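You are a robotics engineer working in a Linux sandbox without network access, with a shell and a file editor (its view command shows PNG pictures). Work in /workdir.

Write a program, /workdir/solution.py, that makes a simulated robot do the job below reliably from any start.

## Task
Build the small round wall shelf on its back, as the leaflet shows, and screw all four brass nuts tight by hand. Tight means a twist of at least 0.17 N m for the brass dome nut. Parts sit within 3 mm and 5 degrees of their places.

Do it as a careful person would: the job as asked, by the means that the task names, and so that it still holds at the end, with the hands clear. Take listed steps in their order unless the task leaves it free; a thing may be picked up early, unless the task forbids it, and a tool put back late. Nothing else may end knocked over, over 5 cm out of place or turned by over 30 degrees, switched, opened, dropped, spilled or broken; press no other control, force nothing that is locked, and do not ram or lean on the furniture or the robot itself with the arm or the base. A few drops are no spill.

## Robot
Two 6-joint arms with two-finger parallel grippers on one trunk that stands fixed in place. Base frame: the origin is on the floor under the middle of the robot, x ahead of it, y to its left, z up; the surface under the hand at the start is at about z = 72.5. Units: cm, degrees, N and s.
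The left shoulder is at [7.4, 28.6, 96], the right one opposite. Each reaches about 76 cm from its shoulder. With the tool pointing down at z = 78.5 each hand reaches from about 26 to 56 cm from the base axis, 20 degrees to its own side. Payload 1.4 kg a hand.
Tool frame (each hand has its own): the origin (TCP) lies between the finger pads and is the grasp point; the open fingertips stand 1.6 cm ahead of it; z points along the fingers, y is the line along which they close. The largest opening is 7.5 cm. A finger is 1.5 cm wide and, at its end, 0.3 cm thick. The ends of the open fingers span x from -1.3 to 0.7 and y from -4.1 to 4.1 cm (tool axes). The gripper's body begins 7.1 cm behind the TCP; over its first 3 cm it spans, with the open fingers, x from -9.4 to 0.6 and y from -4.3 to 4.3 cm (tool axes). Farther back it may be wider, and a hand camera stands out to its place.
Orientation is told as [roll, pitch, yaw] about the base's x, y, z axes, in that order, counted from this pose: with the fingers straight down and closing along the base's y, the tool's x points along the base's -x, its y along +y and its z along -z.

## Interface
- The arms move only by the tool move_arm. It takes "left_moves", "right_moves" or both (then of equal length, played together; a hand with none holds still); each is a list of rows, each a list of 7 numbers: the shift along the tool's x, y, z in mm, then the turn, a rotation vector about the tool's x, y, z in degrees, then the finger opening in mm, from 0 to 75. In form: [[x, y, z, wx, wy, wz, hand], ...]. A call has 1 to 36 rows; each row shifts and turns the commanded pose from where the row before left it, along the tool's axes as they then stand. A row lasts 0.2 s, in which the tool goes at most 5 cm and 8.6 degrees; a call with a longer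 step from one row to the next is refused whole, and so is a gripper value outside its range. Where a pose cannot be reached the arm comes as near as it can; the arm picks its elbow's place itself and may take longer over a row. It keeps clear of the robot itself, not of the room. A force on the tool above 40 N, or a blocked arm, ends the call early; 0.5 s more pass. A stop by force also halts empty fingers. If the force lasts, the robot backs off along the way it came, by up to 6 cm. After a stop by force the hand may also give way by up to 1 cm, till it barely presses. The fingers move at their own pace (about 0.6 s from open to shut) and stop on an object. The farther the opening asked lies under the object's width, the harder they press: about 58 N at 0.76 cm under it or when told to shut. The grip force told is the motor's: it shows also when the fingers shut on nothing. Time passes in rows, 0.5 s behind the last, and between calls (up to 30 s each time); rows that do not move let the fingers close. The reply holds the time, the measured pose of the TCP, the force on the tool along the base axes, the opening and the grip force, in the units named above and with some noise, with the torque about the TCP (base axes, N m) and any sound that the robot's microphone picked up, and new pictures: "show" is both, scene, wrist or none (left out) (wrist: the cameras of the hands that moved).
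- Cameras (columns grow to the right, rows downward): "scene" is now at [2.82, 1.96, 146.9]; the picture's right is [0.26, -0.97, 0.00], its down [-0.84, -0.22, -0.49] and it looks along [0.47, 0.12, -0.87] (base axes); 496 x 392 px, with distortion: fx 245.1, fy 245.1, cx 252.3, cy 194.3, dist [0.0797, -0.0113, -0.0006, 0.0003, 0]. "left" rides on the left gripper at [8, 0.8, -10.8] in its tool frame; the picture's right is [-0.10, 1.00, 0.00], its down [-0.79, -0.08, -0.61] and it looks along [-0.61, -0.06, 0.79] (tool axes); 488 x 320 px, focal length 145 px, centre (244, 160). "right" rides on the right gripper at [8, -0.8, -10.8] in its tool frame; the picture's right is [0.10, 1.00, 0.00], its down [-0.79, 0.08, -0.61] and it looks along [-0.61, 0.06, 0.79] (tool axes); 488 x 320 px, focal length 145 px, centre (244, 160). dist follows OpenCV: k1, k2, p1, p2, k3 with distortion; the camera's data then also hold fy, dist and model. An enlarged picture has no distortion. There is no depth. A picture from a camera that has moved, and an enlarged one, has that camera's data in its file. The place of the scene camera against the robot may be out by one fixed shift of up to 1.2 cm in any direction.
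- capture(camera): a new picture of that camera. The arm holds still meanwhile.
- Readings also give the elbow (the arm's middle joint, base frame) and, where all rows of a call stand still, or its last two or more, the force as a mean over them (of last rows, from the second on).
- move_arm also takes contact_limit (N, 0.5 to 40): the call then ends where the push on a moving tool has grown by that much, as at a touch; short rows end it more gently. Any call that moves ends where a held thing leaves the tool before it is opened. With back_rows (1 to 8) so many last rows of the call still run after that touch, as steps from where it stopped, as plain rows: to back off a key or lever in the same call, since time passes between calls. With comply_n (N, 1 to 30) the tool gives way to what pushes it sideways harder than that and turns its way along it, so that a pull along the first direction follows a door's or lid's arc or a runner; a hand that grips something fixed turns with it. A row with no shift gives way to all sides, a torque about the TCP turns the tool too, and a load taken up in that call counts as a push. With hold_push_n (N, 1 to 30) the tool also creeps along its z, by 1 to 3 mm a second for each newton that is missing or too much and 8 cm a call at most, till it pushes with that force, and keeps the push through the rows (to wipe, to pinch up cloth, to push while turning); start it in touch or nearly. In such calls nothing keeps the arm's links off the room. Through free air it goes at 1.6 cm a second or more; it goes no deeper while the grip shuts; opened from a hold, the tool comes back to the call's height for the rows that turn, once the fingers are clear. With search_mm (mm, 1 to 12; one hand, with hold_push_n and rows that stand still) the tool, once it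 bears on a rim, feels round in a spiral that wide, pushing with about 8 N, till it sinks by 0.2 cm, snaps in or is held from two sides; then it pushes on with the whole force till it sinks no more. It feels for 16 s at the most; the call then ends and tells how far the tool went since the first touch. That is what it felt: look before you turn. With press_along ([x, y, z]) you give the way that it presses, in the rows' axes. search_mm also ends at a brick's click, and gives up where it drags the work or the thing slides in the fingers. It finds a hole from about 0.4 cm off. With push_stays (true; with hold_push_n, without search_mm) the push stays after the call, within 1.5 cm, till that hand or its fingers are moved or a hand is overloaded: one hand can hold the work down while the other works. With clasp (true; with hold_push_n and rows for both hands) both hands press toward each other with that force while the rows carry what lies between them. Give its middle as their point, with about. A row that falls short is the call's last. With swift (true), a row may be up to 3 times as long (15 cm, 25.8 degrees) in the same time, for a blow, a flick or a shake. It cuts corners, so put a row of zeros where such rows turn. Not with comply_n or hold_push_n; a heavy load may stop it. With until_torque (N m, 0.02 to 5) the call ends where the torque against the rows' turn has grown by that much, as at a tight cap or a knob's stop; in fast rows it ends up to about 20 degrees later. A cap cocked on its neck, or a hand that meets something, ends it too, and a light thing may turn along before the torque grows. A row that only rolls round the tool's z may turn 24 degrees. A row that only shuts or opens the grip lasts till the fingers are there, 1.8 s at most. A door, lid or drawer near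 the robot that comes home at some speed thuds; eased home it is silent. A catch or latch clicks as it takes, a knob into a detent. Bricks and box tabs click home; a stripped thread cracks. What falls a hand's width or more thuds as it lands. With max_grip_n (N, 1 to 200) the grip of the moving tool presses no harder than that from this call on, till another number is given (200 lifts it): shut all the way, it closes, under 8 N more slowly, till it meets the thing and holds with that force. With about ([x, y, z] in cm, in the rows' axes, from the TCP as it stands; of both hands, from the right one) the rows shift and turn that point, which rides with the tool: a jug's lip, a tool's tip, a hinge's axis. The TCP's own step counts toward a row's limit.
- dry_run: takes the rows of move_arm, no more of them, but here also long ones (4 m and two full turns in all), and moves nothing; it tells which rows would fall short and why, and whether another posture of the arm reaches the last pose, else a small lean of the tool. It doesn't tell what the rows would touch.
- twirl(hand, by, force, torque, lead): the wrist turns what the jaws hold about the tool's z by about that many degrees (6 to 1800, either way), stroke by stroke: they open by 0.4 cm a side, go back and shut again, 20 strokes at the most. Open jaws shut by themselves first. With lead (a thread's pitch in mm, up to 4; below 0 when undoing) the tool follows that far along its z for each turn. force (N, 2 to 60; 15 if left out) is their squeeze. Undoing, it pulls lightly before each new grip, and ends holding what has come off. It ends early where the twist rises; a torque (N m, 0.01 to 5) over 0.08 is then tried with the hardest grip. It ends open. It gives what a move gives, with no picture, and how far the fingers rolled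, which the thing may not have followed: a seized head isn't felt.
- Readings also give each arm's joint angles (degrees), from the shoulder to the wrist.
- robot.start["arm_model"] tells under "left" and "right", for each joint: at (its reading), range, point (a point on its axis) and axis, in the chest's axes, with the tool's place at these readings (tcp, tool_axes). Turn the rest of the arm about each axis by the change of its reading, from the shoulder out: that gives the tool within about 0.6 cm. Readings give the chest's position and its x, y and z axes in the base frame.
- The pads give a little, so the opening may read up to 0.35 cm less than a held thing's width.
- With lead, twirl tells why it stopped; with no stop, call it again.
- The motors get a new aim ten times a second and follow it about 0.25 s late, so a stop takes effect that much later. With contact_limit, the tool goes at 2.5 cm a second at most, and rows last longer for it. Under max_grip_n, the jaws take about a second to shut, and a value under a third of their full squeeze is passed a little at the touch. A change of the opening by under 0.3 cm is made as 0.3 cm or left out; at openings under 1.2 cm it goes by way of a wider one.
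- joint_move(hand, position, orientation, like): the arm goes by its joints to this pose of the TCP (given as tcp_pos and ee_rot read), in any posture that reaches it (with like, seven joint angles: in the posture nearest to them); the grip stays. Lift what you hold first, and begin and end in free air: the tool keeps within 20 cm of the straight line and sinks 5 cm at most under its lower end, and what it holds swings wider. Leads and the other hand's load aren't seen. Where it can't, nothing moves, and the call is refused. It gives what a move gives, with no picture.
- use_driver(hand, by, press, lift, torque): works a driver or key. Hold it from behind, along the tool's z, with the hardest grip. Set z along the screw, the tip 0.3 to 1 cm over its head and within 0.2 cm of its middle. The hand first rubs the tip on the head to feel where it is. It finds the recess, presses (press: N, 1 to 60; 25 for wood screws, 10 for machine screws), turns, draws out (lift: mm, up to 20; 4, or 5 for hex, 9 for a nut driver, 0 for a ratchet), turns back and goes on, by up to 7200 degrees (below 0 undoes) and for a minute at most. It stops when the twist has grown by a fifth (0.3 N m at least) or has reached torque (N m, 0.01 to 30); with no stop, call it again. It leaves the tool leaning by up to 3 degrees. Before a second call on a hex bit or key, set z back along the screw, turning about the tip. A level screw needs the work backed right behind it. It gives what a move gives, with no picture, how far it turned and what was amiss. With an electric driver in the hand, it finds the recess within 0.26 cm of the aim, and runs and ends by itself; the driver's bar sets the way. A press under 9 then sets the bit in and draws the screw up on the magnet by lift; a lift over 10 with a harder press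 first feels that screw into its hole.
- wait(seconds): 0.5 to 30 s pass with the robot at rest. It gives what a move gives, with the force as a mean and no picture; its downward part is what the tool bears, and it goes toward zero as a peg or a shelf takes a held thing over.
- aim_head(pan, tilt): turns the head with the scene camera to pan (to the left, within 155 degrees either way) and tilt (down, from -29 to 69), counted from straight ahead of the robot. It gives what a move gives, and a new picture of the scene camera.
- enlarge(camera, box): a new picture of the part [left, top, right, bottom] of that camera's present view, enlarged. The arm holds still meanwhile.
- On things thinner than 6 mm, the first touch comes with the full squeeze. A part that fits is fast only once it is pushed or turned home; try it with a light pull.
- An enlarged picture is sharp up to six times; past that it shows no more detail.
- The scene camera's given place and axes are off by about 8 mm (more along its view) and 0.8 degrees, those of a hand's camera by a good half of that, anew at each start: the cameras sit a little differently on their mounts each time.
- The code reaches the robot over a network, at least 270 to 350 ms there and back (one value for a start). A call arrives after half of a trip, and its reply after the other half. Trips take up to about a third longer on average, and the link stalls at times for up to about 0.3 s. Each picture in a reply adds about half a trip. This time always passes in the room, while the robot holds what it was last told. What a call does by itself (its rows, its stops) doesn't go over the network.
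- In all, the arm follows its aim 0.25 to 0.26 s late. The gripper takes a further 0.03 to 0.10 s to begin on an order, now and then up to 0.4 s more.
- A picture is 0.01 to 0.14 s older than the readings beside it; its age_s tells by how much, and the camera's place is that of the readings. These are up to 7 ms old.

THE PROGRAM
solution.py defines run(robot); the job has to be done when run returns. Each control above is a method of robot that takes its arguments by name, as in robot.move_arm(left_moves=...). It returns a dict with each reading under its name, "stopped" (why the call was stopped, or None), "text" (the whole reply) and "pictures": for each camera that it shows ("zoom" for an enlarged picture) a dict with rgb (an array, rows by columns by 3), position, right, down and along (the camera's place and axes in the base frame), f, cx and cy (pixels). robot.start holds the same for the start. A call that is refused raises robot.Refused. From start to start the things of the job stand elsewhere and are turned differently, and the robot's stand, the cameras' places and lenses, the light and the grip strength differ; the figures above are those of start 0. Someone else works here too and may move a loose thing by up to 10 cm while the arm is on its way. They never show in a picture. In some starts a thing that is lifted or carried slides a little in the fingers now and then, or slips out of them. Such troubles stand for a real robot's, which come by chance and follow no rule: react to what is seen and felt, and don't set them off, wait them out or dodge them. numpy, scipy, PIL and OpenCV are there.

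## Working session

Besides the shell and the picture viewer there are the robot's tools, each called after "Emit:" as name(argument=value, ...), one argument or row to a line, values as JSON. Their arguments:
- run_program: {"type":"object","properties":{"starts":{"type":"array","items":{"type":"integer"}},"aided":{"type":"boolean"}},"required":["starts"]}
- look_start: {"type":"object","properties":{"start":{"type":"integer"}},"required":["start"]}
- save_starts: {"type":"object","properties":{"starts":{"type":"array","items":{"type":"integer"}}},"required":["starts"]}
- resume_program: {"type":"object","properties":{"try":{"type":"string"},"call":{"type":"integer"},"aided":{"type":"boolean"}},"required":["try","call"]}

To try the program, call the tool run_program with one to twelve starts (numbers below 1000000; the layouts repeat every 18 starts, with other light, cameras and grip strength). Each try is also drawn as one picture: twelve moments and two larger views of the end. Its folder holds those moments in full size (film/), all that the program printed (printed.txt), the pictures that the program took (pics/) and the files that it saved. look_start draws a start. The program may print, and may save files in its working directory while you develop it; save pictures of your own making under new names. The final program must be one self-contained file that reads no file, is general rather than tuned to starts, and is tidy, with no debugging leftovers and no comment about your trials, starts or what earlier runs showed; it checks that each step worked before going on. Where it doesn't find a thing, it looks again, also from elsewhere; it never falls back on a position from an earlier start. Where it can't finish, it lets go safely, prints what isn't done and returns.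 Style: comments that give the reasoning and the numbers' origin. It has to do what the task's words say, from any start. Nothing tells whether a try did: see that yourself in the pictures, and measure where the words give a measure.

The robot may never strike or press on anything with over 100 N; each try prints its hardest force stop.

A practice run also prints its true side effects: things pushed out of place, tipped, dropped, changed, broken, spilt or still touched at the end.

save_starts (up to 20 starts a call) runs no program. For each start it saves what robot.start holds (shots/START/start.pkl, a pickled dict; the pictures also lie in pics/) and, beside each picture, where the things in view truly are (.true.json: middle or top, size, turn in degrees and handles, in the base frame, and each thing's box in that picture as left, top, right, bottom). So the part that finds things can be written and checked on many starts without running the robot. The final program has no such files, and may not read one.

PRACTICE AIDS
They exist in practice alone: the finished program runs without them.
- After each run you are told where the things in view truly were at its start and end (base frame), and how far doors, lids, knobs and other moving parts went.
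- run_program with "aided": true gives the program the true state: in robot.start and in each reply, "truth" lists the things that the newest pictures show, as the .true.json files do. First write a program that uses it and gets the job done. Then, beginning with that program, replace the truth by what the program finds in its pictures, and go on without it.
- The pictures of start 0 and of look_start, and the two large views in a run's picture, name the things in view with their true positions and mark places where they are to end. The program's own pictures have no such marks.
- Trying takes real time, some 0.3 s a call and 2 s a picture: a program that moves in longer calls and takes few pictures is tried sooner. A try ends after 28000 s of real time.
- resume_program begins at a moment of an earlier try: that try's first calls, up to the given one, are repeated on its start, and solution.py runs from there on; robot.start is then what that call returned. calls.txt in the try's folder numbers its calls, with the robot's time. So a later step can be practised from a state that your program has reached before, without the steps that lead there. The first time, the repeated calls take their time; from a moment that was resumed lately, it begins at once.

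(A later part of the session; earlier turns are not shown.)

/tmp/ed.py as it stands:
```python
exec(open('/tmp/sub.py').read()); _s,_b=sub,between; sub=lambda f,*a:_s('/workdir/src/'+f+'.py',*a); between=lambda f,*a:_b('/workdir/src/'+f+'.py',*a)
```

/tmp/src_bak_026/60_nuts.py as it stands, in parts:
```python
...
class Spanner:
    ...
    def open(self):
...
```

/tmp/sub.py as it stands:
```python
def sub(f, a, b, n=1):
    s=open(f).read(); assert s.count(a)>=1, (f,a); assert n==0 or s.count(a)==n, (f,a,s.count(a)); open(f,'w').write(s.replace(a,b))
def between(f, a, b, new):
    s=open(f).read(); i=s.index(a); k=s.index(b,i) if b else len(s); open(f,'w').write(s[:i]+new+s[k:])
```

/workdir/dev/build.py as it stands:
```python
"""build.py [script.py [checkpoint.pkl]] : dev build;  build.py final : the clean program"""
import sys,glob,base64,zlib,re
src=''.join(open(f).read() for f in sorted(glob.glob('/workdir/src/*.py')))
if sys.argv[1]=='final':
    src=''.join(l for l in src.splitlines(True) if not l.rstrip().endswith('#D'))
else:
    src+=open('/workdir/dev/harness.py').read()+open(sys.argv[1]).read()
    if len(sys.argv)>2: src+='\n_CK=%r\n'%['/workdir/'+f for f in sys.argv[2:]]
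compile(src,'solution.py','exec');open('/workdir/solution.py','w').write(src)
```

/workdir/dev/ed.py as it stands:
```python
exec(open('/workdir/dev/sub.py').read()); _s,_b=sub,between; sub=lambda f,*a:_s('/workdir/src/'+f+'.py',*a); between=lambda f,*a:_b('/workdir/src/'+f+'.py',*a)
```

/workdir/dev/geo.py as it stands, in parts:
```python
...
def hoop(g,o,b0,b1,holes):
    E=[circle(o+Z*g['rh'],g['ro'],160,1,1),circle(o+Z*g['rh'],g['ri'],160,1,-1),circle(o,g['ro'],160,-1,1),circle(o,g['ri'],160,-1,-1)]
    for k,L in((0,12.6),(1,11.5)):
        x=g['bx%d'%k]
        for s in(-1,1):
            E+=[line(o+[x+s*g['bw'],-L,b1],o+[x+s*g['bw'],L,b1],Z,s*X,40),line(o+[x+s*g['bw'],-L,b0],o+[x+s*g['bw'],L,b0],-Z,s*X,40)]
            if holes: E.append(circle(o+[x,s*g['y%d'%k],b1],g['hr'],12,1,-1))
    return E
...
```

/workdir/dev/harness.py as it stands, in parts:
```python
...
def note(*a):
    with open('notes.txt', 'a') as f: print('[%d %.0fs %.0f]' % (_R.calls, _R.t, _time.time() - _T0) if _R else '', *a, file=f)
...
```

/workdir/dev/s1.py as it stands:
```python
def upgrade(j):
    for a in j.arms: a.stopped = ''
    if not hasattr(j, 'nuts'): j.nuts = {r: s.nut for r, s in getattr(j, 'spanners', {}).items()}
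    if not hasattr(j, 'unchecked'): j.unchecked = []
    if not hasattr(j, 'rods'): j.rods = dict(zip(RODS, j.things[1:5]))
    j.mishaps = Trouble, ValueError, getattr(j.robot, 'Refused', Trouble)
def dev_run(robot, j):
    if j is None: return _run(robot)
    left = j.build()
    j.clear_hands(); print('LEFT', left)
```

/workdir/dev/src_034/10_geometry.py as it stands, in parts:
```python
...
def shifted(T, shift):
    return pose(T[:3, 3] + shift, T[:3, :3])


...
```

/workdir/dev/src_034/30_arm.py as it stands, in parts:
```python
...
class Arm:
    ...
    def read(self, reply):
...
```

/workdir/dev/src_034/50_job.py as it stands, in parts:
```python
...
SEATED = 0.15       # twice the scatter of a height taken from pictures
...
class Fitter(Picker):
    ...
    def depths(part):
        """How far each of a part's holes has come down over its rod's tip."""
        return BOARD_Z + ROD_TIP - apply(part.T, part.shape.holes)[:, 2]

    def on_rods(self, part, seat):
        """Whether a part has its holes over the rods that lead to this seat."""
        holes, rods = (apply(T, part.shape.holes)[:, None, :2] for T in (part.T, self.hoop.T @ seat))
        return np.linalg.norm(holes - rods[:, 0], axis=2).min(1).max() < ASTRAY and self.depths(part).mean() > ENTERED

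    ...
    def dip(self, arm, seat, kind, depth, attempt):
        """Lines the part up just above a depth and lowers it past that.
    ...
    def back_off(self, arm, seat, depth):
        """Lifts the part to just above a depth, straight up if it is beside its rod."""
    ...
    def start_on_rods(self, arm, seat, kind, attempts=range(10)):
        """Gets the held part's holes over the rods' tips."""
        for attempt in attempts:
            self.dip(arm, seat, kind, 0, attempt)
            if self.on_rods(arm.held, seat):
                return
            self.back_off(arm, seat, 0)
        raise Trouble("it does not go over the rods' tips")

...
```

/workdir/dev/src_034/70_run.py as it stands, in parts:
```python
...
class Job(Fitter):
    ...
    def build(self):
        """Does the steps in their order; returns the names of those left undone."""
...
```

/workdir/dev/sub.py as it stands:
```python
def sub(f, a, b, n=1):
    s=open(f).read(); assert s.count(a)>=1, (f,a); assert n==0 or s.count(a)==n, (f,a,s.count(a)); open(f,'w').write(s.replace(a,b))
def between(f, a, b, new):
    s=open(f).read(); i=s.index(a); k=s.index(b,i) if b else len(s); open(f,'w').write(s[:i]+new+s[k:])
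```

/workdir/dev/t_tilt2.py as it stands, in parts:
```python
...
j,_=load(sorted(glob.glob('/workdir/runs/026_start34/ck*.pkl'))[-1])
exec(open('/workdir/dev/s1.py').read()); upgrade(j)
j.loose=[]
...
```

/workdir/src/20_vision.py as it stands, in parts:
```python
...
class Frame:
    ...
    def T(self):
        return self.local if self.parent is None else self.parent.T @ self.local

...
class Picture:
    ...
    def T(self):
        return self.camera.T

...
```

```bash
cd /workdir; grep -E "DIP|SLIDE" runs/036_start125/notes.txt | awk -F'[][ ]' '$2>=150 && $2<=700' | cut -c1-110; python3 - <<'E'
import cv2,glob,numpy as np
ims=[cv2.imread(glob.glob(f'/workdir/runs/036_start125/fit{n:04d}_*.jpg')[0])[:,:1968] for n in (234,240)]
cv2.imwrite('/workdir/dev/m.png',np.vstack(ims))
E
```

```text
[188 309s 354] DIP to 0.8 push 0 [0.32] rel [0.07 0.03 0.7  0.13 1.05] lack [-0.01  0.32  0.22  0.08  0.02 -0.
[191 313s 359] DIP to 1.2 push 0 [1.09] rel [-0.04 -0.05  0.26  0.9   1.04] lack [ 0.01  0.08  0.12 -0.04 -0.0
[195 316s 365] SLIDE to 2.0 push 0 [2.07] rel [ 0.06 -0.05 -0.14  0.29 -0.25] lack [ 0.16 -0.3   0.49 -0.38  0
[199 321s 374] SLIDE to 3.1 push 0 [2.7] rel [ 0.07 -0.02  0.02  0.17 -0.16] lack [ 0.07 -0.09  0.99 -0.94  0.
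[237 385s 435] DIP to 0.8 push 0 [-0.24] rel [ 0.01 -0.03  0.11 -1.01 -0.76] lack [-0.01  1.29 -0.    0.01  0.
[240 389s 445] DIP to 0.8 push 2 [-0.24] rel [ 0.01 -0.04  0.07 -1.   -0.77] lack [ 0.02  1.36  0.    0.02 -0.
[250 400s 461] DIP to 0.8 push 0 [-0.27] rel [-0.01 -0.03  0.01 -0.89 -1.24] lack [-0.03  1.3   0.   -0.02  0.
[253 404s 470] DIP to 0.8 push 2 [-0.26] rel [-0.   -0.01 -0.01 -0.91 -1.25] lack [-0.04  1.39  0.05  0.02 -0.
[269 424s 501] DIP to 0.8 push 0 [-0.27] rel [ 0.1   0.02  0.09 -1.09 -1.92] lack [-0.02  1.36 -0.04  0.01  0.
[272 428s 510] DIP to 0.8 push 2 [-0.28] rel [ 0.11  0.02  0.09 -1.1  -1.92] lack [-0.    1.42  0.01  0.01  0.
[287 447s 547] DIP to 0.8 push 0 [-0.27] rel [-0.07  0.09  0.34 -0.58 -0.59] lack [-0.    1.38 -0.05  0.    0.
[290 451s 555] DIP to 0.8 push 2 [-0.27] rel [-0.06  0.08  0.35 -0.54 -0.6 ] lack [ 0.03  1.42 -0.    0.01  0.
[305 469s 584] DIP to 0.8 push 0 [-0.27] rel [ 0.06 -0.05  0.08 -0.76 -1.62] lack [ 0.02  1.37 -0.08  0.12  0.
[308 473s 593] DIP to 0.8 push 2 [-0.27] rel [ 0.06 -0.05  0.11 -0.76 -1.64] lack [ 0.04  1.43 -0.03  0.05  0.
[324 494s 622] DIP to 0.8 push 0 [-0.25] rel [ 0.11  0.1   0.34 -0.74 -1.06] lack [-0.    1.28  0.08 -0.02  0.
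[327 497s 632] DIP to 0.8 push 2 [-0.26] rel [ 0.12  0.12  0.33 -0.75 -1.08] lack [-0.07  1.37  0.01  0.02 -0.
[343 518s 673] DIP to 0.8 push 0 [-0.27] rel [-0.06 -0.02  0.09 -0.25 -0.45] lack [-0.02  1.34  0.05 -0.09  0.
[346 522s 682] DIP to 0.8 push 2 [-0.26] rel [-0.05 -0.02  0.07 -0.24 -0.45] lack [ 0.03  1.41 -0.01  0.01 -0.
[376 560s 745] DIP to 0.8 push 0 [-0.21] rel [ 0.14 -0.04  0.31 -0.52 -0.87] lack [ 0.02  1.31 -0.08  0.1   0.
[379 563s 753] DIP to 0.8 push 2 [-0.21] rel [ 0.15 -0.03  0.32 -0.51 -0.85] lack [0.06 1.34 0.01 0.01 0.01 0.
[392 579s 787] DIP to 0.8 push 0 [-0.27] rel [ 0.03  0.09  0.7  -0.31  0.74] lack [ 0.06  1.37 -0.1   0.01  0.
[395 583s 796] DIP to 0.8 push 2 [-0.27] rel [ 0.04  0.1   0.68 -0.29  0.73] lack [-0.02  1.39  0.05 -0.02  0.
[409 600s 832] DIP to 0.8 push 0 [-0.25] rel [ 0.03 -0.1   0.22 -0.22 -0.61] lack [-0.03  1.35 -0.05  0.06 -0.
[412 604s 841] DIP to 0.8 push 2 [-0.26] rel [ 0.04 -0.1   0.19 -0.2  -0.62] lack [ 0.02  1.36  0.06 -0.05 -0.
[462 694s 925] DIP to 0.8 push 0 [0.08] rel [-0.08 -0.09 -0.05 -1.28  0.9 ] lack [ 0.    1.11 -0.4   0.04  0.0
[465 698s 934] DIP to 0.8 push 2 [0.81] rel [-0.05 -0.11 -0.36 -1.05  0.89] lack [ 0.05  0.31 -0.45  0.81 -0.0
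[468 702s 943] DIP to 1.7 push 0 [0.86] rel [-0.03 -0.1  -0.33 -1.17  0.91] lack [-0.03  1.13 -0.04  0.07  0. 
[471 709s 957] DIP to 1.7 push 2 [0.86] rel [-0.03 -0.1  -0.3  -1.2   0.82] lack [ 0.04  1.09  0.08 -0.1   0.0
[482 722s 988] DIP to 1.7 push 0 [0.89] rel [-0.03 -0.08  0.1  -0.42  0.25] lack [-0.03  1.25 -0.48  0.52  0.0
[485 728s 1005] DIP to 1.7 push 2 [0.88] rel [-0.02 -0.08  0.18 -0.46 -0.26] lack [ 0.08  0.99  0.06 -0.02 -0.
[488 732s 1014] DIP to 1.8 push 0 [0.89] rel [-0.03 -0.08  0.14 -0.57 -0.28] lack [-0.07  1.2  -0.   -0.   -0.
[491 739s 1030] DIP to 1.8 push 2 [0.88] rel [-0.02 -0.08  0.21 -0.57 -0.88] lack [ 0.05  1.16  0.06 -0.06 -0.
[508 759s 1080] DIP to 1.7 push 0 [0.88] rel [-0.02 -0.08  0.12 -0.29 -0.13] lack [ 0.04  1.02 -0.12  0.17  0.
[511 766s 1096] DIP to 1.7 push 2 [0.9] rel [-0.   -0.08  0.27 -0.2  -0.43] lack [ 0.2   1.03  0.04  0.08  0.1
[514 770s 1106] DIP to 1.8 push 0 [0.89] rel [-0.02 -0.08  0.29 -0.24 -0.47] lack [ 0.01  1.21  0.01 -0.   -0.
[517 777s 1127] DIP to 1.8 push 2 [0.9] rel [-0.02 -0.08  0.37 -0.15 -0.89] lack [ 0.06  1.1   0.18 -0.13  0.0
[534 797s 1185] DIP to 1.7 push 0 [0.89] rel [-0.02 -0.08  0.14  0.07 -0.2 ] lack [-0.03  1.04 -0.11  0.2   0.
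[537 804s 1208] DIP to 1.7 push 2 [0.9] rel [-0.02 -0.08  0.26  0.21 -0.51] lack [ 0.06  0.96  0.15 -0.13  0.1
[540 808s 1226] DIP to 1.8 push 0 [0.9] rel [-0.02 -0.09  0.28  0.22 -0.52] lack [ 0.07  1.17  0.06 -0.06  0.0
[543 815s 1248] DIP to 1.8 push 2 [0.9] rel [-0.03 -0.08  0.42  0.39 -0.6 ] lack [ 0.12  1.14  0.09 -0.09  0.2
[555 829s 1292] DIP to 1.7 push 0 [0.91] rel [-0.05 -0.03  0.37  1.04 -0.47] lack [ 0.06  1.07 -0.19  0.38  0.
[558 836s 1314] DIP to 1.7 push 2 [2.24] rel [ 0.   -0.09 -0.2   1.8  -1.01] lack [ 0.07 -0.61 -0.17  0.82  0.
[562 840s 1330] SLIDE to 3.1 push 0 [2.77] rel [-0.   -0.07  0.43  0.46 -0.53] lack [ 0.19  0.37  0.13 -0.33  
[597 911s 1439] DIP to 0.8 push 0 [0.6] rel [-0.08  0.01 -0.06  0.59 -0.53] lack [-0.04  0.15  0.02  0.21 -0.0
[600 915s 1450] DIP to 1.5 push 0 [0.81] rel [-0.07  0.02 -0.09  0.75 -0.56] lack [0.05 0.82 0.02 0.08 0.08 0.
[603 922s 1470] DIP to 1.5 push 2 [1.92] rel [-0.08  0.08 -0.    1.73 -0.05] lack [-0.03 -0.7   0.03  0.67 -0.
[607 925s 1482] SLIDE to 2.8 push 0 [2.57] rel [ 0.01  0.05 -0.29  0.4   0.07] lack [ 0.23  0.    0.7  -0.99  
[611 929s 1496] SLIDE to 3.1 push 0 [2.68] rel [ 0.01  0.05 -0.33  0.18  0.09] lack [ 0.19  0.42  0.53 -1.02  
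[676 1069s 1671] DIP to 0.8 push 0 [0.73] rel [-0.08  0.01 -0.46  0.76 -1.04] lack [ 0.02  0.03 -0.07  0.35 -0
[679 1073s 1683] DIP to 1.6 push 0 [0.87] rel [-0.06  0.01 -0.4   0.92 -1.05] lack [-0.04  1.24 -0.01  0.12  0
[682 1080s 1706] DIP to 1.6 push 2 [1.98] rel [-0.07  0.01  0.01  2.4  -0.52] lack [-0.2  -0.63  0.02  0.7  -0
[686 1084s 1721] SLIDE to 2.9 push 0 [2.77] rel [ 0.05 -0.06 -0.23 -0.11 -0.08] lack [ 0.05  0.32 -0.1   0.09 
```

View /workdir/dev/m.png

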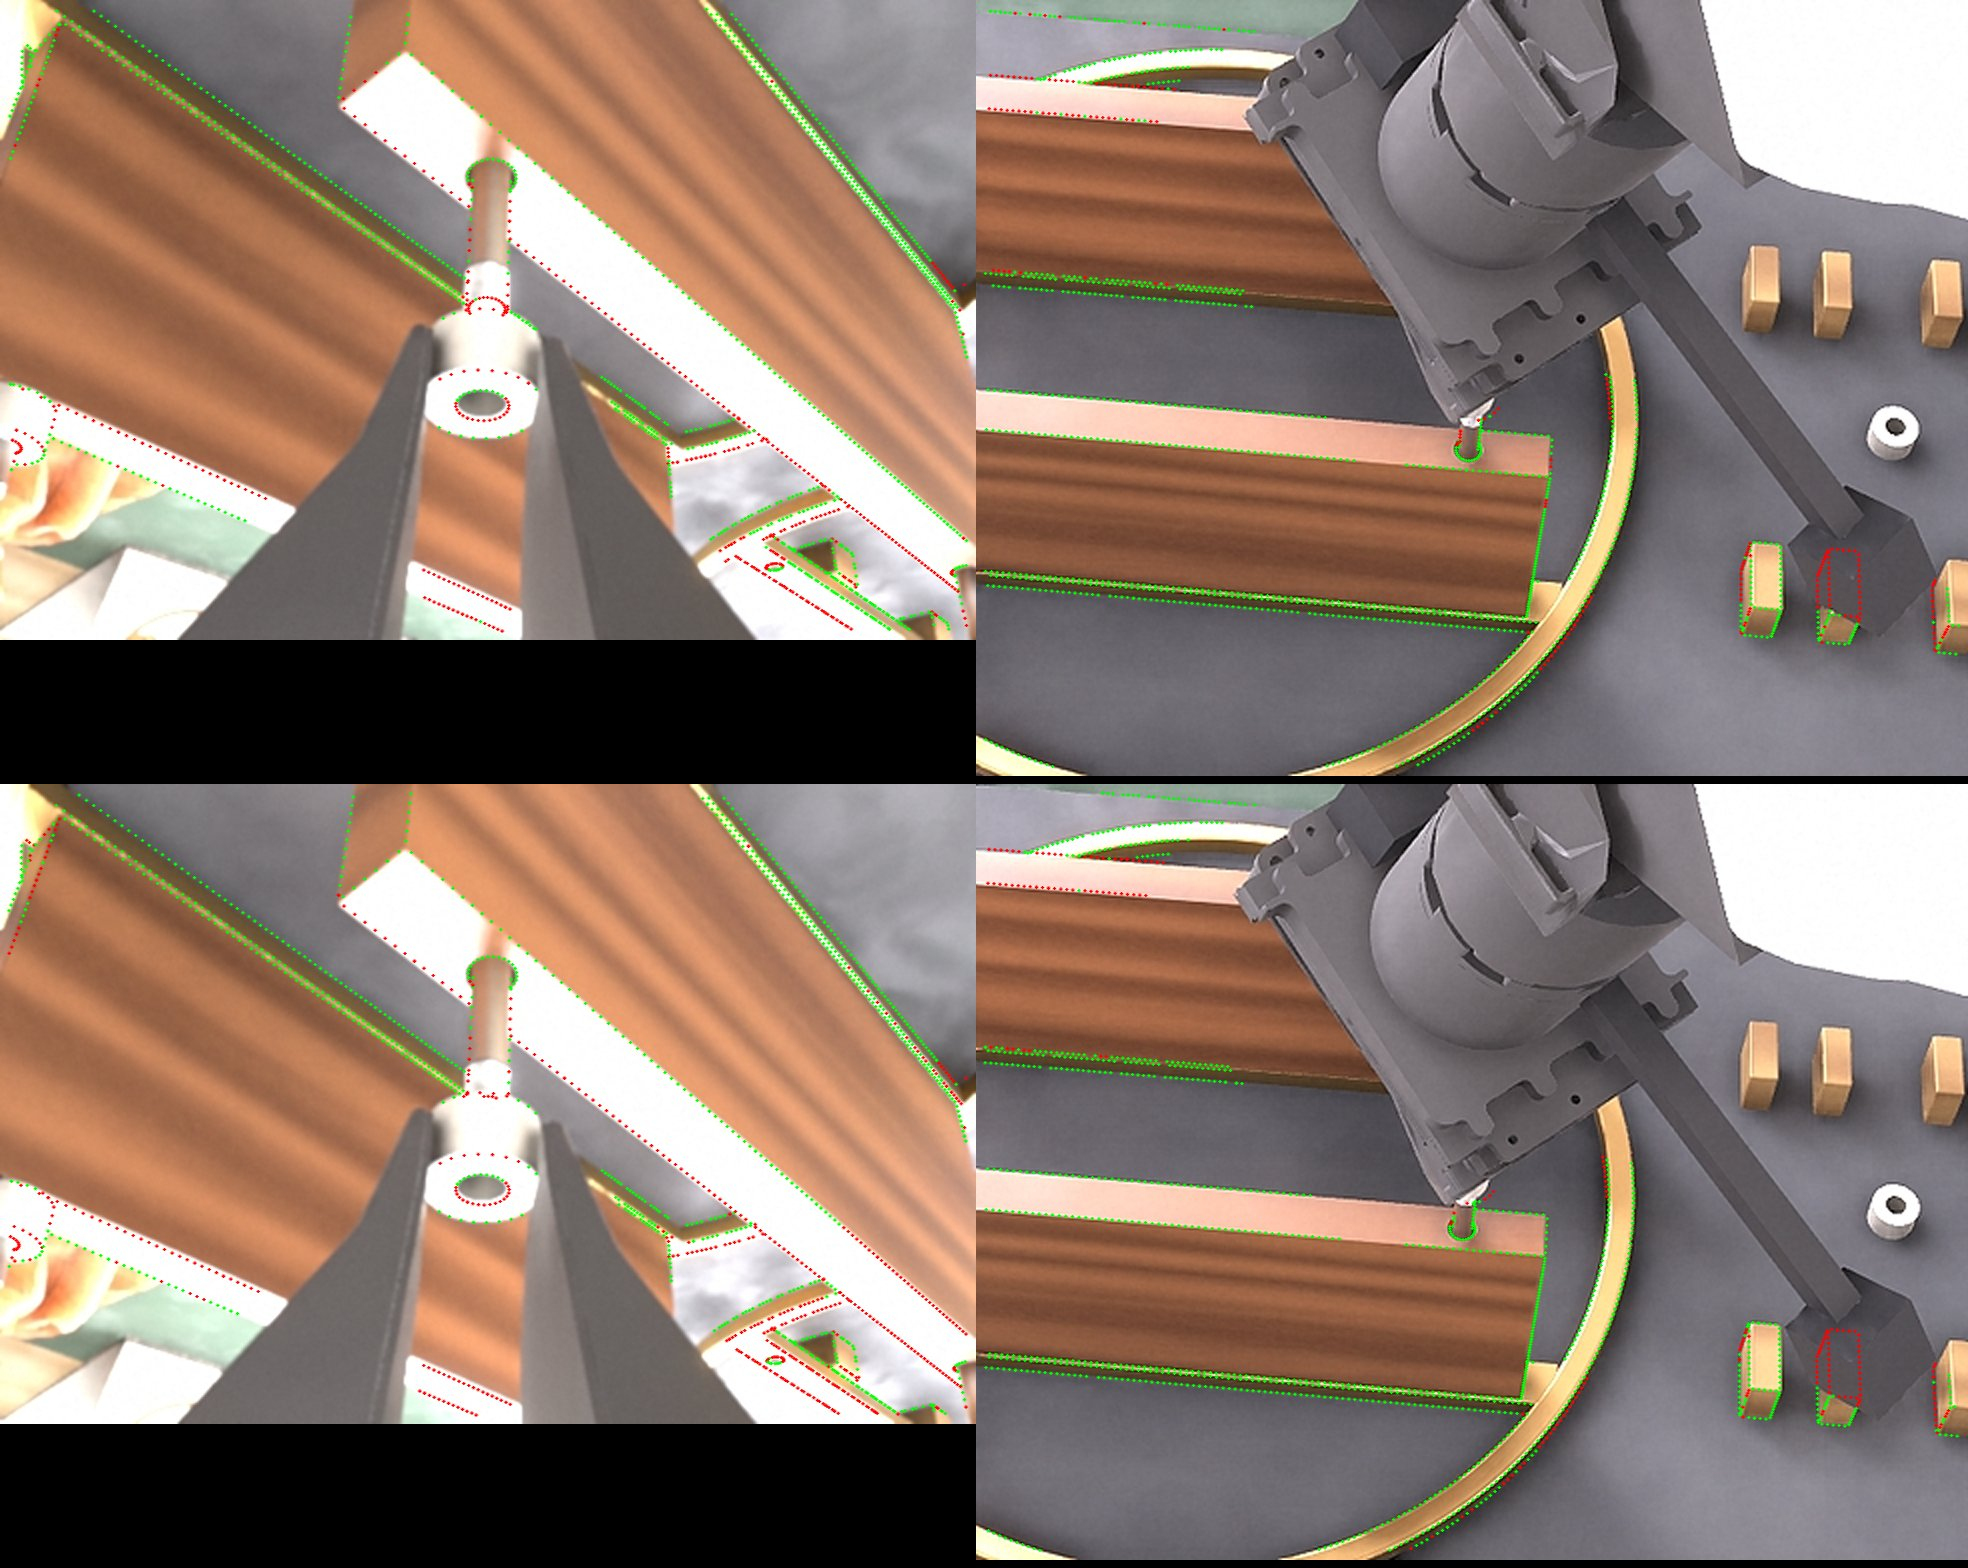

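```bash
cd /workdir; cat > dev/snags.py <<'E'
import glob,re,numpy as np
num=lambda s:[float(x) for x in re.findall(r'-?\d+\.\d*',s)]
for d in sorted(glob.glob('runs/03[236]_start*')):
    L=open(d+'/notes.txt').read().splitlines(); seg=[]
    for l in L:
        if ' DIP ' in l or 'SLIDE' in l or 'SNAG' in l: seg.append(l)
        if 'CHECKPOINT' in l or 'TROUBLE' in l:
            name=l.split('] ',1)[1][:40]
            if ('spacer' in name or 'nut' in name) and any(s.endswith('SNAG 0') for s in seg):
                out=[]
                for a,b in zip(seg,seg[1:]+['']):
                    if 'DIP to 0.8' in a and 'DIP to 0.8' not in b:
                        dep=num(a.split('push')[1].split('rel')[0])[-1]; rel=num(a.split('rel')[1])[:2]
                        out.append('%s%.2f(%.2f,%.2f)'%('S' if b.endswith('SNAG 0') else 'ok',dep,*rel))
                print(d[5:],name[11:].replace('the ',''),*out[:8])
            seg=[]
E
python3 dev/snags.py
```

```text
032_start73  far left spacer Trouble('it  ok0.63(-0.16,0.05) S0.04(0.16,0.04) S0.08(0.07,-0.04) S0.09(-0.05,0.02) S-0.03(0.25,0.08) S0.04(0.08,-0.03) S0.04(0.19,-0.06) S0.71(-0.36,0.25)
032_start74 far left spacer S-0.08(0.39,-0.07) S-0.10(0.45,-0.26) S-0.04(0.38,-0.26) S-0.06(0.57,-0.10) S0.02(-0.13,-0.01) S-0.07(0.45,-0.12) ok0.55(-0.21,0.19)
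032_start78  far left nut Trouble('ha S0.08(0.18,0.14) S0.11(0.12,0.12) S0.12(0.15,0.20) ok0.15(0.07,0.21)
032_start83 near right nut S-0.06(0.02,-0.06) S-0.06(0.07,-0.10) ok0.18(-0.07,0.04)
032_start83 near left nut S0.09(-0.09,-0.12) S0.07(-0.00,-0.11) ok0.31(-0.09,0.10)
032_start84 far right spacer S0.07(0.21,0.11) ok0.48(-0.03,-0.00)
032_start88 far left nut S0.08(-0.05,-0.00) S0.11(-0.05,-0.00) ok0.34(0.02,0.18)
033_start99 near left nut S0.10(0.02,0.02) ok0.33(-0.11,-0.07)
036_start125  near right spacer Trouble("i S-0.24(0.01,-0.04) S-0.26(-0.00,-0.01) S-0.28(0.11,0.02) S-0.27(-0.06,0.08) S-0.27(0.06,-0.05) S-0.26(0.12,0.12) S-0.26(-0.05,-0.02) S-0.21(0.15,-0.03)
036_start128 far right nut S0.09(-0.10,-0.02) S0.08(-0.20,-0.10) ok0.34(0.07,0.08)
036_start95 far right spacer S-0.01(-0.06,0.00) ok0.41(-0.06,-0.07)
```

```bash
cd /workdir; python3 - <<'E'
exec(open('/workdir/dev/ed.py').read())
sub('50_job','''        for attempt in attempts:
            self.dip(arm, seat, kind, 0, attempt)
            if self.on_rods(arm.held, seat):
                return
            self.back_off(arm, seat, 0)
''','''        part, aim = arm.held, seat
        for attempt in attempts:
            self.dip(arm, aim, kind, 0, attempt)
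            if self.on_rods(part, seat):
                return
            # In glare a white spacer looks bigger, and so nearer to the hand's camera. If it seems to
            # have stopped above the rod's tip, that gap tells how far along the line of sight it truly is.
            gap, sight = -self.depths(part).max(), (part.T - arm.camera.T)[:3, 3] @ self.hoop.T[:3, :3]
            aim = shifted(seat, gap / sight[2] * sight * [1, 1, 0]) if kind == "spacer" and gap > SEATED else seat
            note('AIM', (aim - seat)[:3, 3])  #D
            self.back_off(arm, seat, 0)
''')
s=open('dev/s1.py').read().replace("    left = j.build()\n","    j.stop = 6\n    left = j.build()\n")
open('dev/s3.py','w').write(s)
E
python3 dev/build.py dev/s3.py runs/036_start125/ck0204.pkl; sed -n 200,206p runs/036_start125/calls.txt
```

```text
200 324.4 s move_arm
201 325.9 s move_arm
202 326.2 s enlarge
203 326.8 s enlarge
204 327.3 s enlarge
205 332.1 s enlarge
206 337.5 s move_arm
```

Emit:
resume_program(
  try="036_start125",
  call=204,
)

```text
start 125: the program ran to its end; ended at 1514 s after 458 calls; force stops 0; side effects: none; picture: runs/037_start125/film.png
truly, at the start (base frame, cm): front hoop middle [45.5, 43.0, 75.6], turned -90.0 degrees; long drilled plank middle [45.5, -18.5, 78.4], turned 180.0 degrees; short drilled plank middle [45.5, -12.0, 78.4], turned 180.0 degrees; white spacer middle [52.1, -24.3, 73.9], turned 90.0 degrees; white spacer middle [30.6, -25.8, 73.9], turned -121.0 degrees; brass dome nut middle [31.4, -30.4, 74.2], turned 49.0 degrees; brass dome nut middle [39.0, -23.5, 74.2], turned 62.0 degrees; brass dome nut middle [49.0, -30.5, 74.2], turned 90.0 degrees; brass dome nut middle [56.0, -30.5, 74.2], turned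 90.0 degrees; back hoop middle [45.5, 9.0, 80.2], turned -90.0 degrees; hoop shelf job board middle [45.5, 13.0, 74.0], turned -90.0 degrees
truly, at the end (base frame, cm): front hoop middle [45.5, 43.0, 75.6], turned -90.0 degrees; long drilled plank middle [50.4, 9.0, 79.3], turned -90.0 degrees; short drilled plank middle [38.4, 9.0, 79.3], turned -90.0 degrees; white spacer middle [52.1, -24.3, 73.9], turned 90.0 degrees; white spacer middle [33.9, -21.5, 73.9], turned -119.0 degrees; white spacer middle [46.3, -15.4, 73.9], turned 153.0 degrees; brass dome nut middle [31.4, -30.4, 74.2], turned 50.0 degrees; brass dome nut middle [39.0, -23.5, 74.2], turned 62.0 degrees; brass dome nut middle [49.0, -30.5, 74.2], turned 90.0 degrees; brass dome nut middle [56.0, -30.5, 74.2], turned 90.0 degrees
the near right spacer: no spacer could be picked up
the near right spacer: no spacer could be picked up
the near right spacer: no spacer could be picked up
the near right spacer: no spacer could be picked up
the near right spacer: no spacer could be picked up
the near right spacer: no spacer could be picked up
LEFT ['the near right spacer']
```

```bash
cd /workdir; grep -v -E "settle|step " runs/037_start125/notes.txt | cut -c1-200 | head -90
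```

```text
[204 327s 362] RESUMED 1.56
[204 327s 366] stances right (1, -1) {5: (20, 43, 180), 10: (17, 43, 180), 15: (14, 43, 180), 20: (12, 43, 180), 25: (14, 43, 180), 30: (17, 43, 180), 35: (24, 43, 180)}
[205 327s 370] loose n0.87(39.6,-22.7) s0.80(31.3,-25.0) s0.75(47.1,-14.5) n0.77(56.8,-29.6) n0.83(49.7,-29.6) n0.82(32.2,-29.8) s0.79(52.8,-23.3)
[205 327s 370] travel right [20.23 36.64 96.76 28.26 89.63 -1.05] room 2.7
[207 337s 374] fit0207_001 0.2s 0.58/227 0.00/26 0.76/335 0.85/63 | [ 0.06  0.04 -0.01 -0.   -0.1  -0.03]
[207 337s 374] loose n0.87(39.6,-22.7) s0.80(31.3,-25.0) n0.77(56.8,-29.6) n0.83(49.7,-29.6) n0.82(32.2,-29.8) s0.79(52.8,-23.3)
[207 337s 374] fit0207_002 0.1s 0.31/78 | [-0.27  0.02 -0.01  0.05  0.04  0.  ]
[207 337s 374] fit0207_003 0.1s 0.27/78 | [ 0.49  0.14  0.01 -0.01  0.06  8.57]
[207 337s 374] fit0207_004 0.1s 0.39/79 | [ -0.33   0.01  -0.12  -0.58 -13.18   0.47]
[207 337s 374] fit0207_005 0.1s 0.27/78 | [ 0.46  0.41  0.01 -0.01  0.02 -2.83]
[207 337s 375] fit0207_006 0.1s 0.37/79 | [-0.36  0.11 -0.12 12.29 -9.25 -3.73]
[207 337s 375] fit0207_007 0.1s 0.41/78 | [-0.48 -0.24 -0.01 -0.02  0.01  7.22]
[207 337s 375] fit0207_008 0.1s 0.40/78 | [-0.19  0.03 -0.22 11.63 -5.21 -1.4 ]
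[207 337s 375] fit0207_009 0.1s 0.22/36 | [-0.29 -0.24 -0.01  0.01  0.    8.48]
[207 337s 375] fit0207_010 0.1s 0.32/78 | [-0.18 -0.02 -0.18 11.35  2.3  -2.14]
[207 337s 375] fit0207_011 0.1s 0.33/36 | [-0.42 -0.28 -0.01 -0.04 -0.03  6.1 ]
[207 337s 375] fit0207_012 0.1s 0.22/78 | [-0.1  -0.08 -0.1   5.46  6.61 -2.34]
[207 337s 375] fit0207_013 0.1s 0.32/78 | [-0.65  0.16 -0.01 -0.03 -0.08  8.06]
[207 337s 376] fit0207_014 0.1s 0.27/75 | [-0.25 -0.03 -0.07 10.28 -5.94  7.5 ]
[207 337s 376] identify spacer 0.36 tilt 90 [ 46.42 -14.78  74.2 ] [ 0.39  0.92 -0.  ]
[208 337s 378] loose s0.82(31.3,-25.0) n0.81(39.6,-22.7) s0.79(47.1,-14.5) n0.78(32.2,-29.8) n0.52(49.3,-29.2) n0.77(56.8,-29.6) s0.79(52.8,-23.3)
[208 337s 378] travel right [ 7.17 43.54 84.54 33.68 89.73 -1.59] room 2.4
[210 343s 380] fit0210_015 0.1s 0.70/132 0.81/202 | [ 0.01 -0.01  0.1  -0.05 -0.12 -0.06]
[210 343s 381] loose n0.61(49.6,-29.5) n0.60(56.2,-29.4) s0.82(31.3,-25.0) n0.81(39.6,-22.7) s0.79(47.1,-14.5) n0.78(32.2,-29.8)
[210 343s 381] fit0210_016 0.1s 0.42/78 | [-0.18  0.06  0.   -0.03  0.03  0.  ]
[210 343s 381] fit0210_017 0.1s 0.29/79 | [ 0.61  0.13  0.01 -0.    0.08  2.9 ]
[210 343s 381] fit0210_018 0.1s 0.58/78 | [ -0.07   0.     0.16   2.03 -29.    -0.91]
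[210 343s 381] fit0210_019 0.1s 0.38/78 | [-0.13  0.15  0.   -0.02  0.06 -9.87]
[210 343s 381] fit0210_020 0.1s 0.57/77 | [ -0.1    0.12   0.16  16.88 -25.28   0.13]
[210 343s 381] fit0210_021 0.1s 0.27/79 | [-0.2   0.17  0.    0.   -0.   -9.16]
[210 343s 381] fit0210_022 0.1s 0.58/77 | [ -0.17   0.21   0.13  27.38 -13.81   0.28]
[210 343s 381] fit0210_023 0.1s 0.36/36 | [ 0.11 -0.25  0.    0.06  0.01  5.82]
[210 343s 381] fit0210_024 0.1s 0.53/77 | [-0.27  0.24  0.09 30.37  1.33 -0.76]
[210 343s 382] fit0210_025 0.1s 0.28/36 | [-0.16  0.31  0.   -0.03 -0.01 -9.84]
[210 343s 382] fit0210_026 0.1s 0.32/76 | [-0.17  0.06  0.07 14.56  0.74  5.4 ]
[210 343s 382] fit0210_027 0.1s 0.27/78 | [-0.22  0.26 -0.   -0.   -0.01  1.84]
[210 343s 382] fit0210_028 0.1s 0.39/76 | [-0.08 -0.04  0.14  3.12 -1.1   4.94]
[210 343s 382] identify spacer 0.53 tilt 5 [ 52.45 -23.36  74.42] [0.06 0.05 1.  ]
[211 343s 384] loose s0.83(52.8,-23.3) s0.82(31.3,-25.0) n0.80(49.7,-29.6) s0.79(47.1,-14.5) n0.72(32.2,-29.8) n0.70(56.3,-29.4) n0.68(39.6,-22.7)
[211 343s 384] travel right [  9.42   3.97 143.82  16.22  81.94 -31.62] room 2.5
[213 350s 387] fit0213_029 0.1s 0.88/300 0.81/83 | [ 0.23 -0.13  0.07 -0.17 -0.25 -0.26]
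[213 350s 387] loose s0.83(52.8,-23.3) n0.80(49.7,-29.6) s0.79(47.1,-14.5) n0.70(56.3,-29.4) n0.68(39.6,-22.7)
[213 350s 387] fit0213_030 0.1s 0.40/77 | [-0.02  0.04  0.01 -0.    0.03 -0.  ]
[213 350s 387] fit0213_031 0.1s 0.22/79 | [-0.17 -0.01  0.   -0.02  0.08 11.93]
[213 350s 387] fit0213_032 0.1s 0.51/78 | [  0.06  -0.05   0.13   1.05 -27.42  -0.59]
[213 350s 388] fit0213_033 0.1s 0.23/79 | [ 0.58  0.48  0.02 -0.02  0.03  5.54]
[213 350s 388] fit0213_034 0.1s 0.54/78 | [  0.01   0.06   0.16  16.24 -22.74  -1.14]
[213 350s 388] fit0213_035 0.1s 0.35/78 | [-0.12  0.12  0.01 -0.03  0.01 -7.34]
[213 350s 388] fit0213_036 0.1s 0.39/79 | [-0.23 -0.    0.01 16.05 -2.07 -4.2 ]
[213 350s 388] fit0213_037 0.1s 0.33/79 | [-0.25 -0.34 -0.01 -0.03 -0.01 12.86]
[213 350s 388] fit0213_038 0.1s 0.56/78 | [-0.19  0.17  0.16 30.48  2.    0.59]
[213 350s 388] fit0213_039 0.1s 0.44/36 | [ 0.12 -0.23 -0.   -0.01 -0.01 12.06]
[213 350s 388] fit0213_040 0.1s 0.54/78 | [-0.29  0.15  0.12 25.31 16.51  0.38]
[213 350s 388] fit0213_041 0.1s 0.47/36 | [-0.44  0.07 -0.   -0.05 -0.06 -7.22]
[213 350s 388] fit0213_042 0.1s 0.34/76 | [-0.01 -0.03  0.1  12.91  3.55  5.7 ]
[213 350s 388] identify spacer 0.51 tilt 5 [ 31.   -25.17  74.45] [0.03 0.08 1.  ]
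[214 350s 390] loose s0.82(52.8,-23.3) s0.79(47.1,-14.5) s0.70(31.0,-24.7) n0.63(56.3,-29.3) n0.80(49.7,-29.6) n0.68(39.6,-22.7)
[214 350s 390] travel right [ 20.15  37.68  94.58  33.97  78.72 -45.48] room 5.2
[216 358s 394] fit0216_043 0.1s 0.50/267 0.43/35 0.79/507 0.83/6 0.70/33 | [ 0.04 -0.   -0.01 -0.01 -0.06  0.12]
[216 358s 395] loose s0.82(52.8,-23.3) s0.70(31.0,-24.7) n0.63(56.3,-29.3) n0.80(49.7,-29.6) n0.68(39.6,-22.7)
[216 358s 395] fit0216_044 0.1s 0.36/77 | [-0.3   0.06 -0.   -0.04 -0.05 -0.  ]
[216 358s 395] fit0216_045 0.1s 0.42/36 | [-0.64 -0.21 -0.01 -0.01 -0.08 -8.51]
[216 358s 395] fit0216_046 0.1s 0.31/78 | [-0.33  0.07 -0.14 -1.64 -9.83  1.09]
[216 358s 395] fit0216_047 0.1s 0.35/79 | [-0.6  -0.6  -0.02  0.08 -0.11  5.8 ]
[216 358s 395] fit0216_048 0.1s 0.37/79 | [ -0.24  -0.06  -0.08   4.54 -11.75   1.37]
[216 358s 395] fit0216_049 0.1s 0.28/79 | [ 0.16  0.72  0.02 -0.07  0.04 -1.34]
[216 358s 395] fit0216_050 0.1s 0.39/79 | [-0.26 -0.04 -0.05 13.47 -5.02 -1.71]
[216 358s 395] fit0216_051 0.1s 0.23/78 | [-0.13  0.84  0.01 -0.01  0.   -4.25]
[216 358s 395] fit0216_052 0.1s 0.33/79 | [-0.16  0.02 -0.14 12.45  0.38 -0.26]
[216 358s 395] fit0216_053 0.1s 0.37/78 | [-0.27 -0.51 -0.01 -0.01 -0.    3.64]
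[216 358s 396] fit0216_054 0.1s 0.41/78 | [-0.12  0.   -0.1   9.97  6.8  -0.85]
[216 358s 396] fit0216_055 0.1s 0.34/79 | [-0.19 -0.43 -0.01 -0.01 -0.02 -0.67]
[216 358s 396] fit0216_056 0.1s 0.34/79 | [-0.07 -0.02 -0.09  1.42 10.04 -3.07]
[216 358s 396] identify spacer 0.37 tilt 90 [ 46.38 -14.91  74.2 ] [ 0.99 -0.15  0.  ]
[217 358s 398] loose s0.82(31.3,-25.0) n0.76(39.6,-22.7) n0.76(32.2,-29.8) s0.69(46.5,-14.2) n0.58(49.3,-29.2) s0.82(52.8,-23.3) n0.63(56.3,-29.3)
[217 358s 398] travel right [  7.    44.85  81.89  39.52  78.92 -45.87] room 2.7
[219 364s 400] fit0219_057 0.1s 0.84/19 0.96/48 0.82/142 | [ 0.02 -0.06  0.06 -0.14 -0.11  0.04]
[219 364s 401] loose s0.82(31.3,-25.0) n0.76(39.6,-22.7) n0.76(32.2,-29.8) s0.69(46.5,-14.2) n0.58(49.3,-29.2)
[219 364s 401] fit0219_058 0.1s 0.39/77 | [-0.15  0.06  0.01 -0.02 -0.02  0.  ]
[219 364s 401] fit0219_059 0.1s 0.32/57 | [-0.44  0.32  0.   -0.   -0.02 -6.92]
[219 364s 401] fit0219_060 0.1s 0.58/78 | [  0.03  -0.15   0.19  -0.13 -29.55  -0.05]
[219 364s 401] fit0219_061 0.1s 0.27/78 | [ 0.46  0.56  0.02 -0.04  0.05  5.34]
[219 364s 401] fit0219_062 0.1s 0.55/78 | [ -0.02  -0.03   0.21  15.86 -24.42  -0.66]
[219 364s 401] fit0219_063 0.1s 0.36/78 | [-0.09  0.09  0.   -0.01  0.   -0.76]
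[219 364s 401] fit0219_064 0.1s 0.38/78 | [-0.17 -0.07 -0.05 11.21 -7.57  0.48]
[219 364s 401] fit0219_065 0.1s 0.20/79 | [ -0.29   0.05   0.    -0.    -0.   -18.  ]
[219 364s 401] fit0219_066 0.1s 0.42/78 | [-0.25 -0.02 -0.07 14.9   3.53 -2.92]
[219 364s 402] fit0219_067 0.1s 0.50/36 | [ 0.02 -0.43 -0.01 -0.01 -0.01 16.91]
[219 364s 402] fit0219_068 0.1s 0.53/78 | [-0.32  0.07  0.18 25.14 14.52  1.59]
[219 364s 402] fit0219_069 0.1s 0.38/34 | [-0.25  0.24  0.   -0.03 -0.05 -3.35]
```

```bash
cd /workdir; echo 036; awk -F'[][ ]' '$2>=150 && $2<=222' runs/036_start125/notes.txt | grep -E "identify|direct|relay|in hand" | cut -c1-140; grep identify runs/036_start125/notes.txt | cut -c1-100; echo 037;  grep identify runs/037_start125/notes.txt | awk '{print $6,$8}' | tr '\n' ';'; python3 - <<'E'
import cv2,glob,numpy as np
R='/workdir/runs/037_start125/'
ims=[cv2.imread(glob.glob(R+n+'*.jpg')[0])[:640,:976] for n in ('fit0207_002','fit0210_016','fit0210_018','fit0213_030')]
cv2.imwrite('/workdir/dev/m.png',np.vstack([np.hstack(ims[:2]),np.hstack(ims[2:])]))
E
```

```text
036
[159 263s 314] identify spacer 0.57 tilt 6 [ 58.9  -23.17  74.45] [ 0.09 -0.03  1.  ]
[159 263s 314] direct right yaw 7 lean 20 cost 0 [ 58.9  -23.17  74.45] room 1.28 [ 6.46 56.99 71.17 28.72 89.86 -1.44]
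[167 278s 322] in hand [0.07 0.01 1.42] height 0.17 tilt 1.6
[207 338s 393] identify spacer 0.53 tilt 4 [ 46.56 -14.54  74.43] [0.05 0.05 1.  ]
[210 343s 398] identify spacer 0.56 tilt 4 [ 52.42 -23.37  74.46] [0.06 0.03 1.  ]
[210 343s 398] direct right yaw 8 lean 20 cost 0 [ 52.42 -23.37  74.46] room 1.06 [ 7.14 43.98 96.41 16.52 89.58 -1.59]
[221 361s 410] in hand [ 0.06 -0.02  1.46] height 0.21 tilt 1.0
[159 263s 314] identify spacer 0.57 tilt 6 [ 58.9  -23.17  74.45] [ 0.09 -0.03  1.  ]
[207 338s 393] identify spacer 0.53 tilt 4 [ 46.56 -14.54  74.43] [0.05 0.05 1.  ]
[210 343s 398] identify spacer 0.56 tilt 4 [ 52.42 -23.37  74.46] [0.06 0.03 1.  ]
[430 639s 880] identify spacer 0.55 tilt 5 [ 52.15 -23.26  74.44] [0.08 0.03 1.  ]
[433 646s 885] identify spacer 0.56 tilt 4 [ 31.06 -25.11  74.36] [ 0.06 -0.03  1.  ]
[571 867s 1367] identify spacer 0.99 tilt 0 [ 46.95 -14.4   73.88] [-0. -0.  1.]
[620 951s 1528] identify spacer 0.30 tilt 32 [ 53.84 -22.17  75.86] [0.07 0.53 0.85]
[623 958s 1535] identify spacer 0.50 tilt 5 [ 55.43 -18.93  74.48] [0.03 0.08 1.  ]
[626 964s 1542] identify spacer 0.45 tilt 90 [ 55.75 -19.49  74.2 ] [-0.83  0.56 -0.  ]
[629 972s 1551] identify spacer 0.57 tilt 4 [ 55.44 -18.59  74.49] [ 0.06 -0.04  1.  ]
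[649 1025s 1615] identify spacer 0.97 tilt 0 [ 31.74 -13.12  73.91] [-0. -0.  1.]
[761 1224s 1988] identify nut 0.91 tilt 0 [ 49.69 -29.48  74.03] [-0.  0.  1.]
[1006 1779s 3087] identify nut 0.73 tilt 0 [ 39.63 -22.6   74.03] [-0. -0.  1.]
[1202 2247s 3998] identify nut 0.77 tilt 0 [ 32.14 -29.55  74.02] [-0. -0.  1.]
[1221 2300s 4045] identify nut 0.89 tilt 0 [ 31.42 -15.98  74.  ] [-0. -0.  1.]
[1402 2738s 4860] identify nut 0.94 tilt 0 [ 56.58 -29.64  74.02] [-0.  0.  1.]
[1423 2790s 4910] identify nut 0.80 tilt 0 [ 34.18 -15.69  74.02] [-0.  0.  1.]
037
0.36 90;0.53 5;0.51 5;0.37 90;0.53 5;0.53 3;0.51 5;0.54 5;0.00 0;0.37 20;0.53 5;0.35 90;0.53 5;0.42 90;0.39 19;0.40 21;0.46 6;0.44 90;0.52 7;0.34 90;0.35 0;0.53 5;0.52 5;0.49 6;0.30 90;0.37 23;0.31 22;0.35 0;0.38 0;0.39 90;0.33 90;0.36 90;0.36 90;0.32 51;0.35 90;
```

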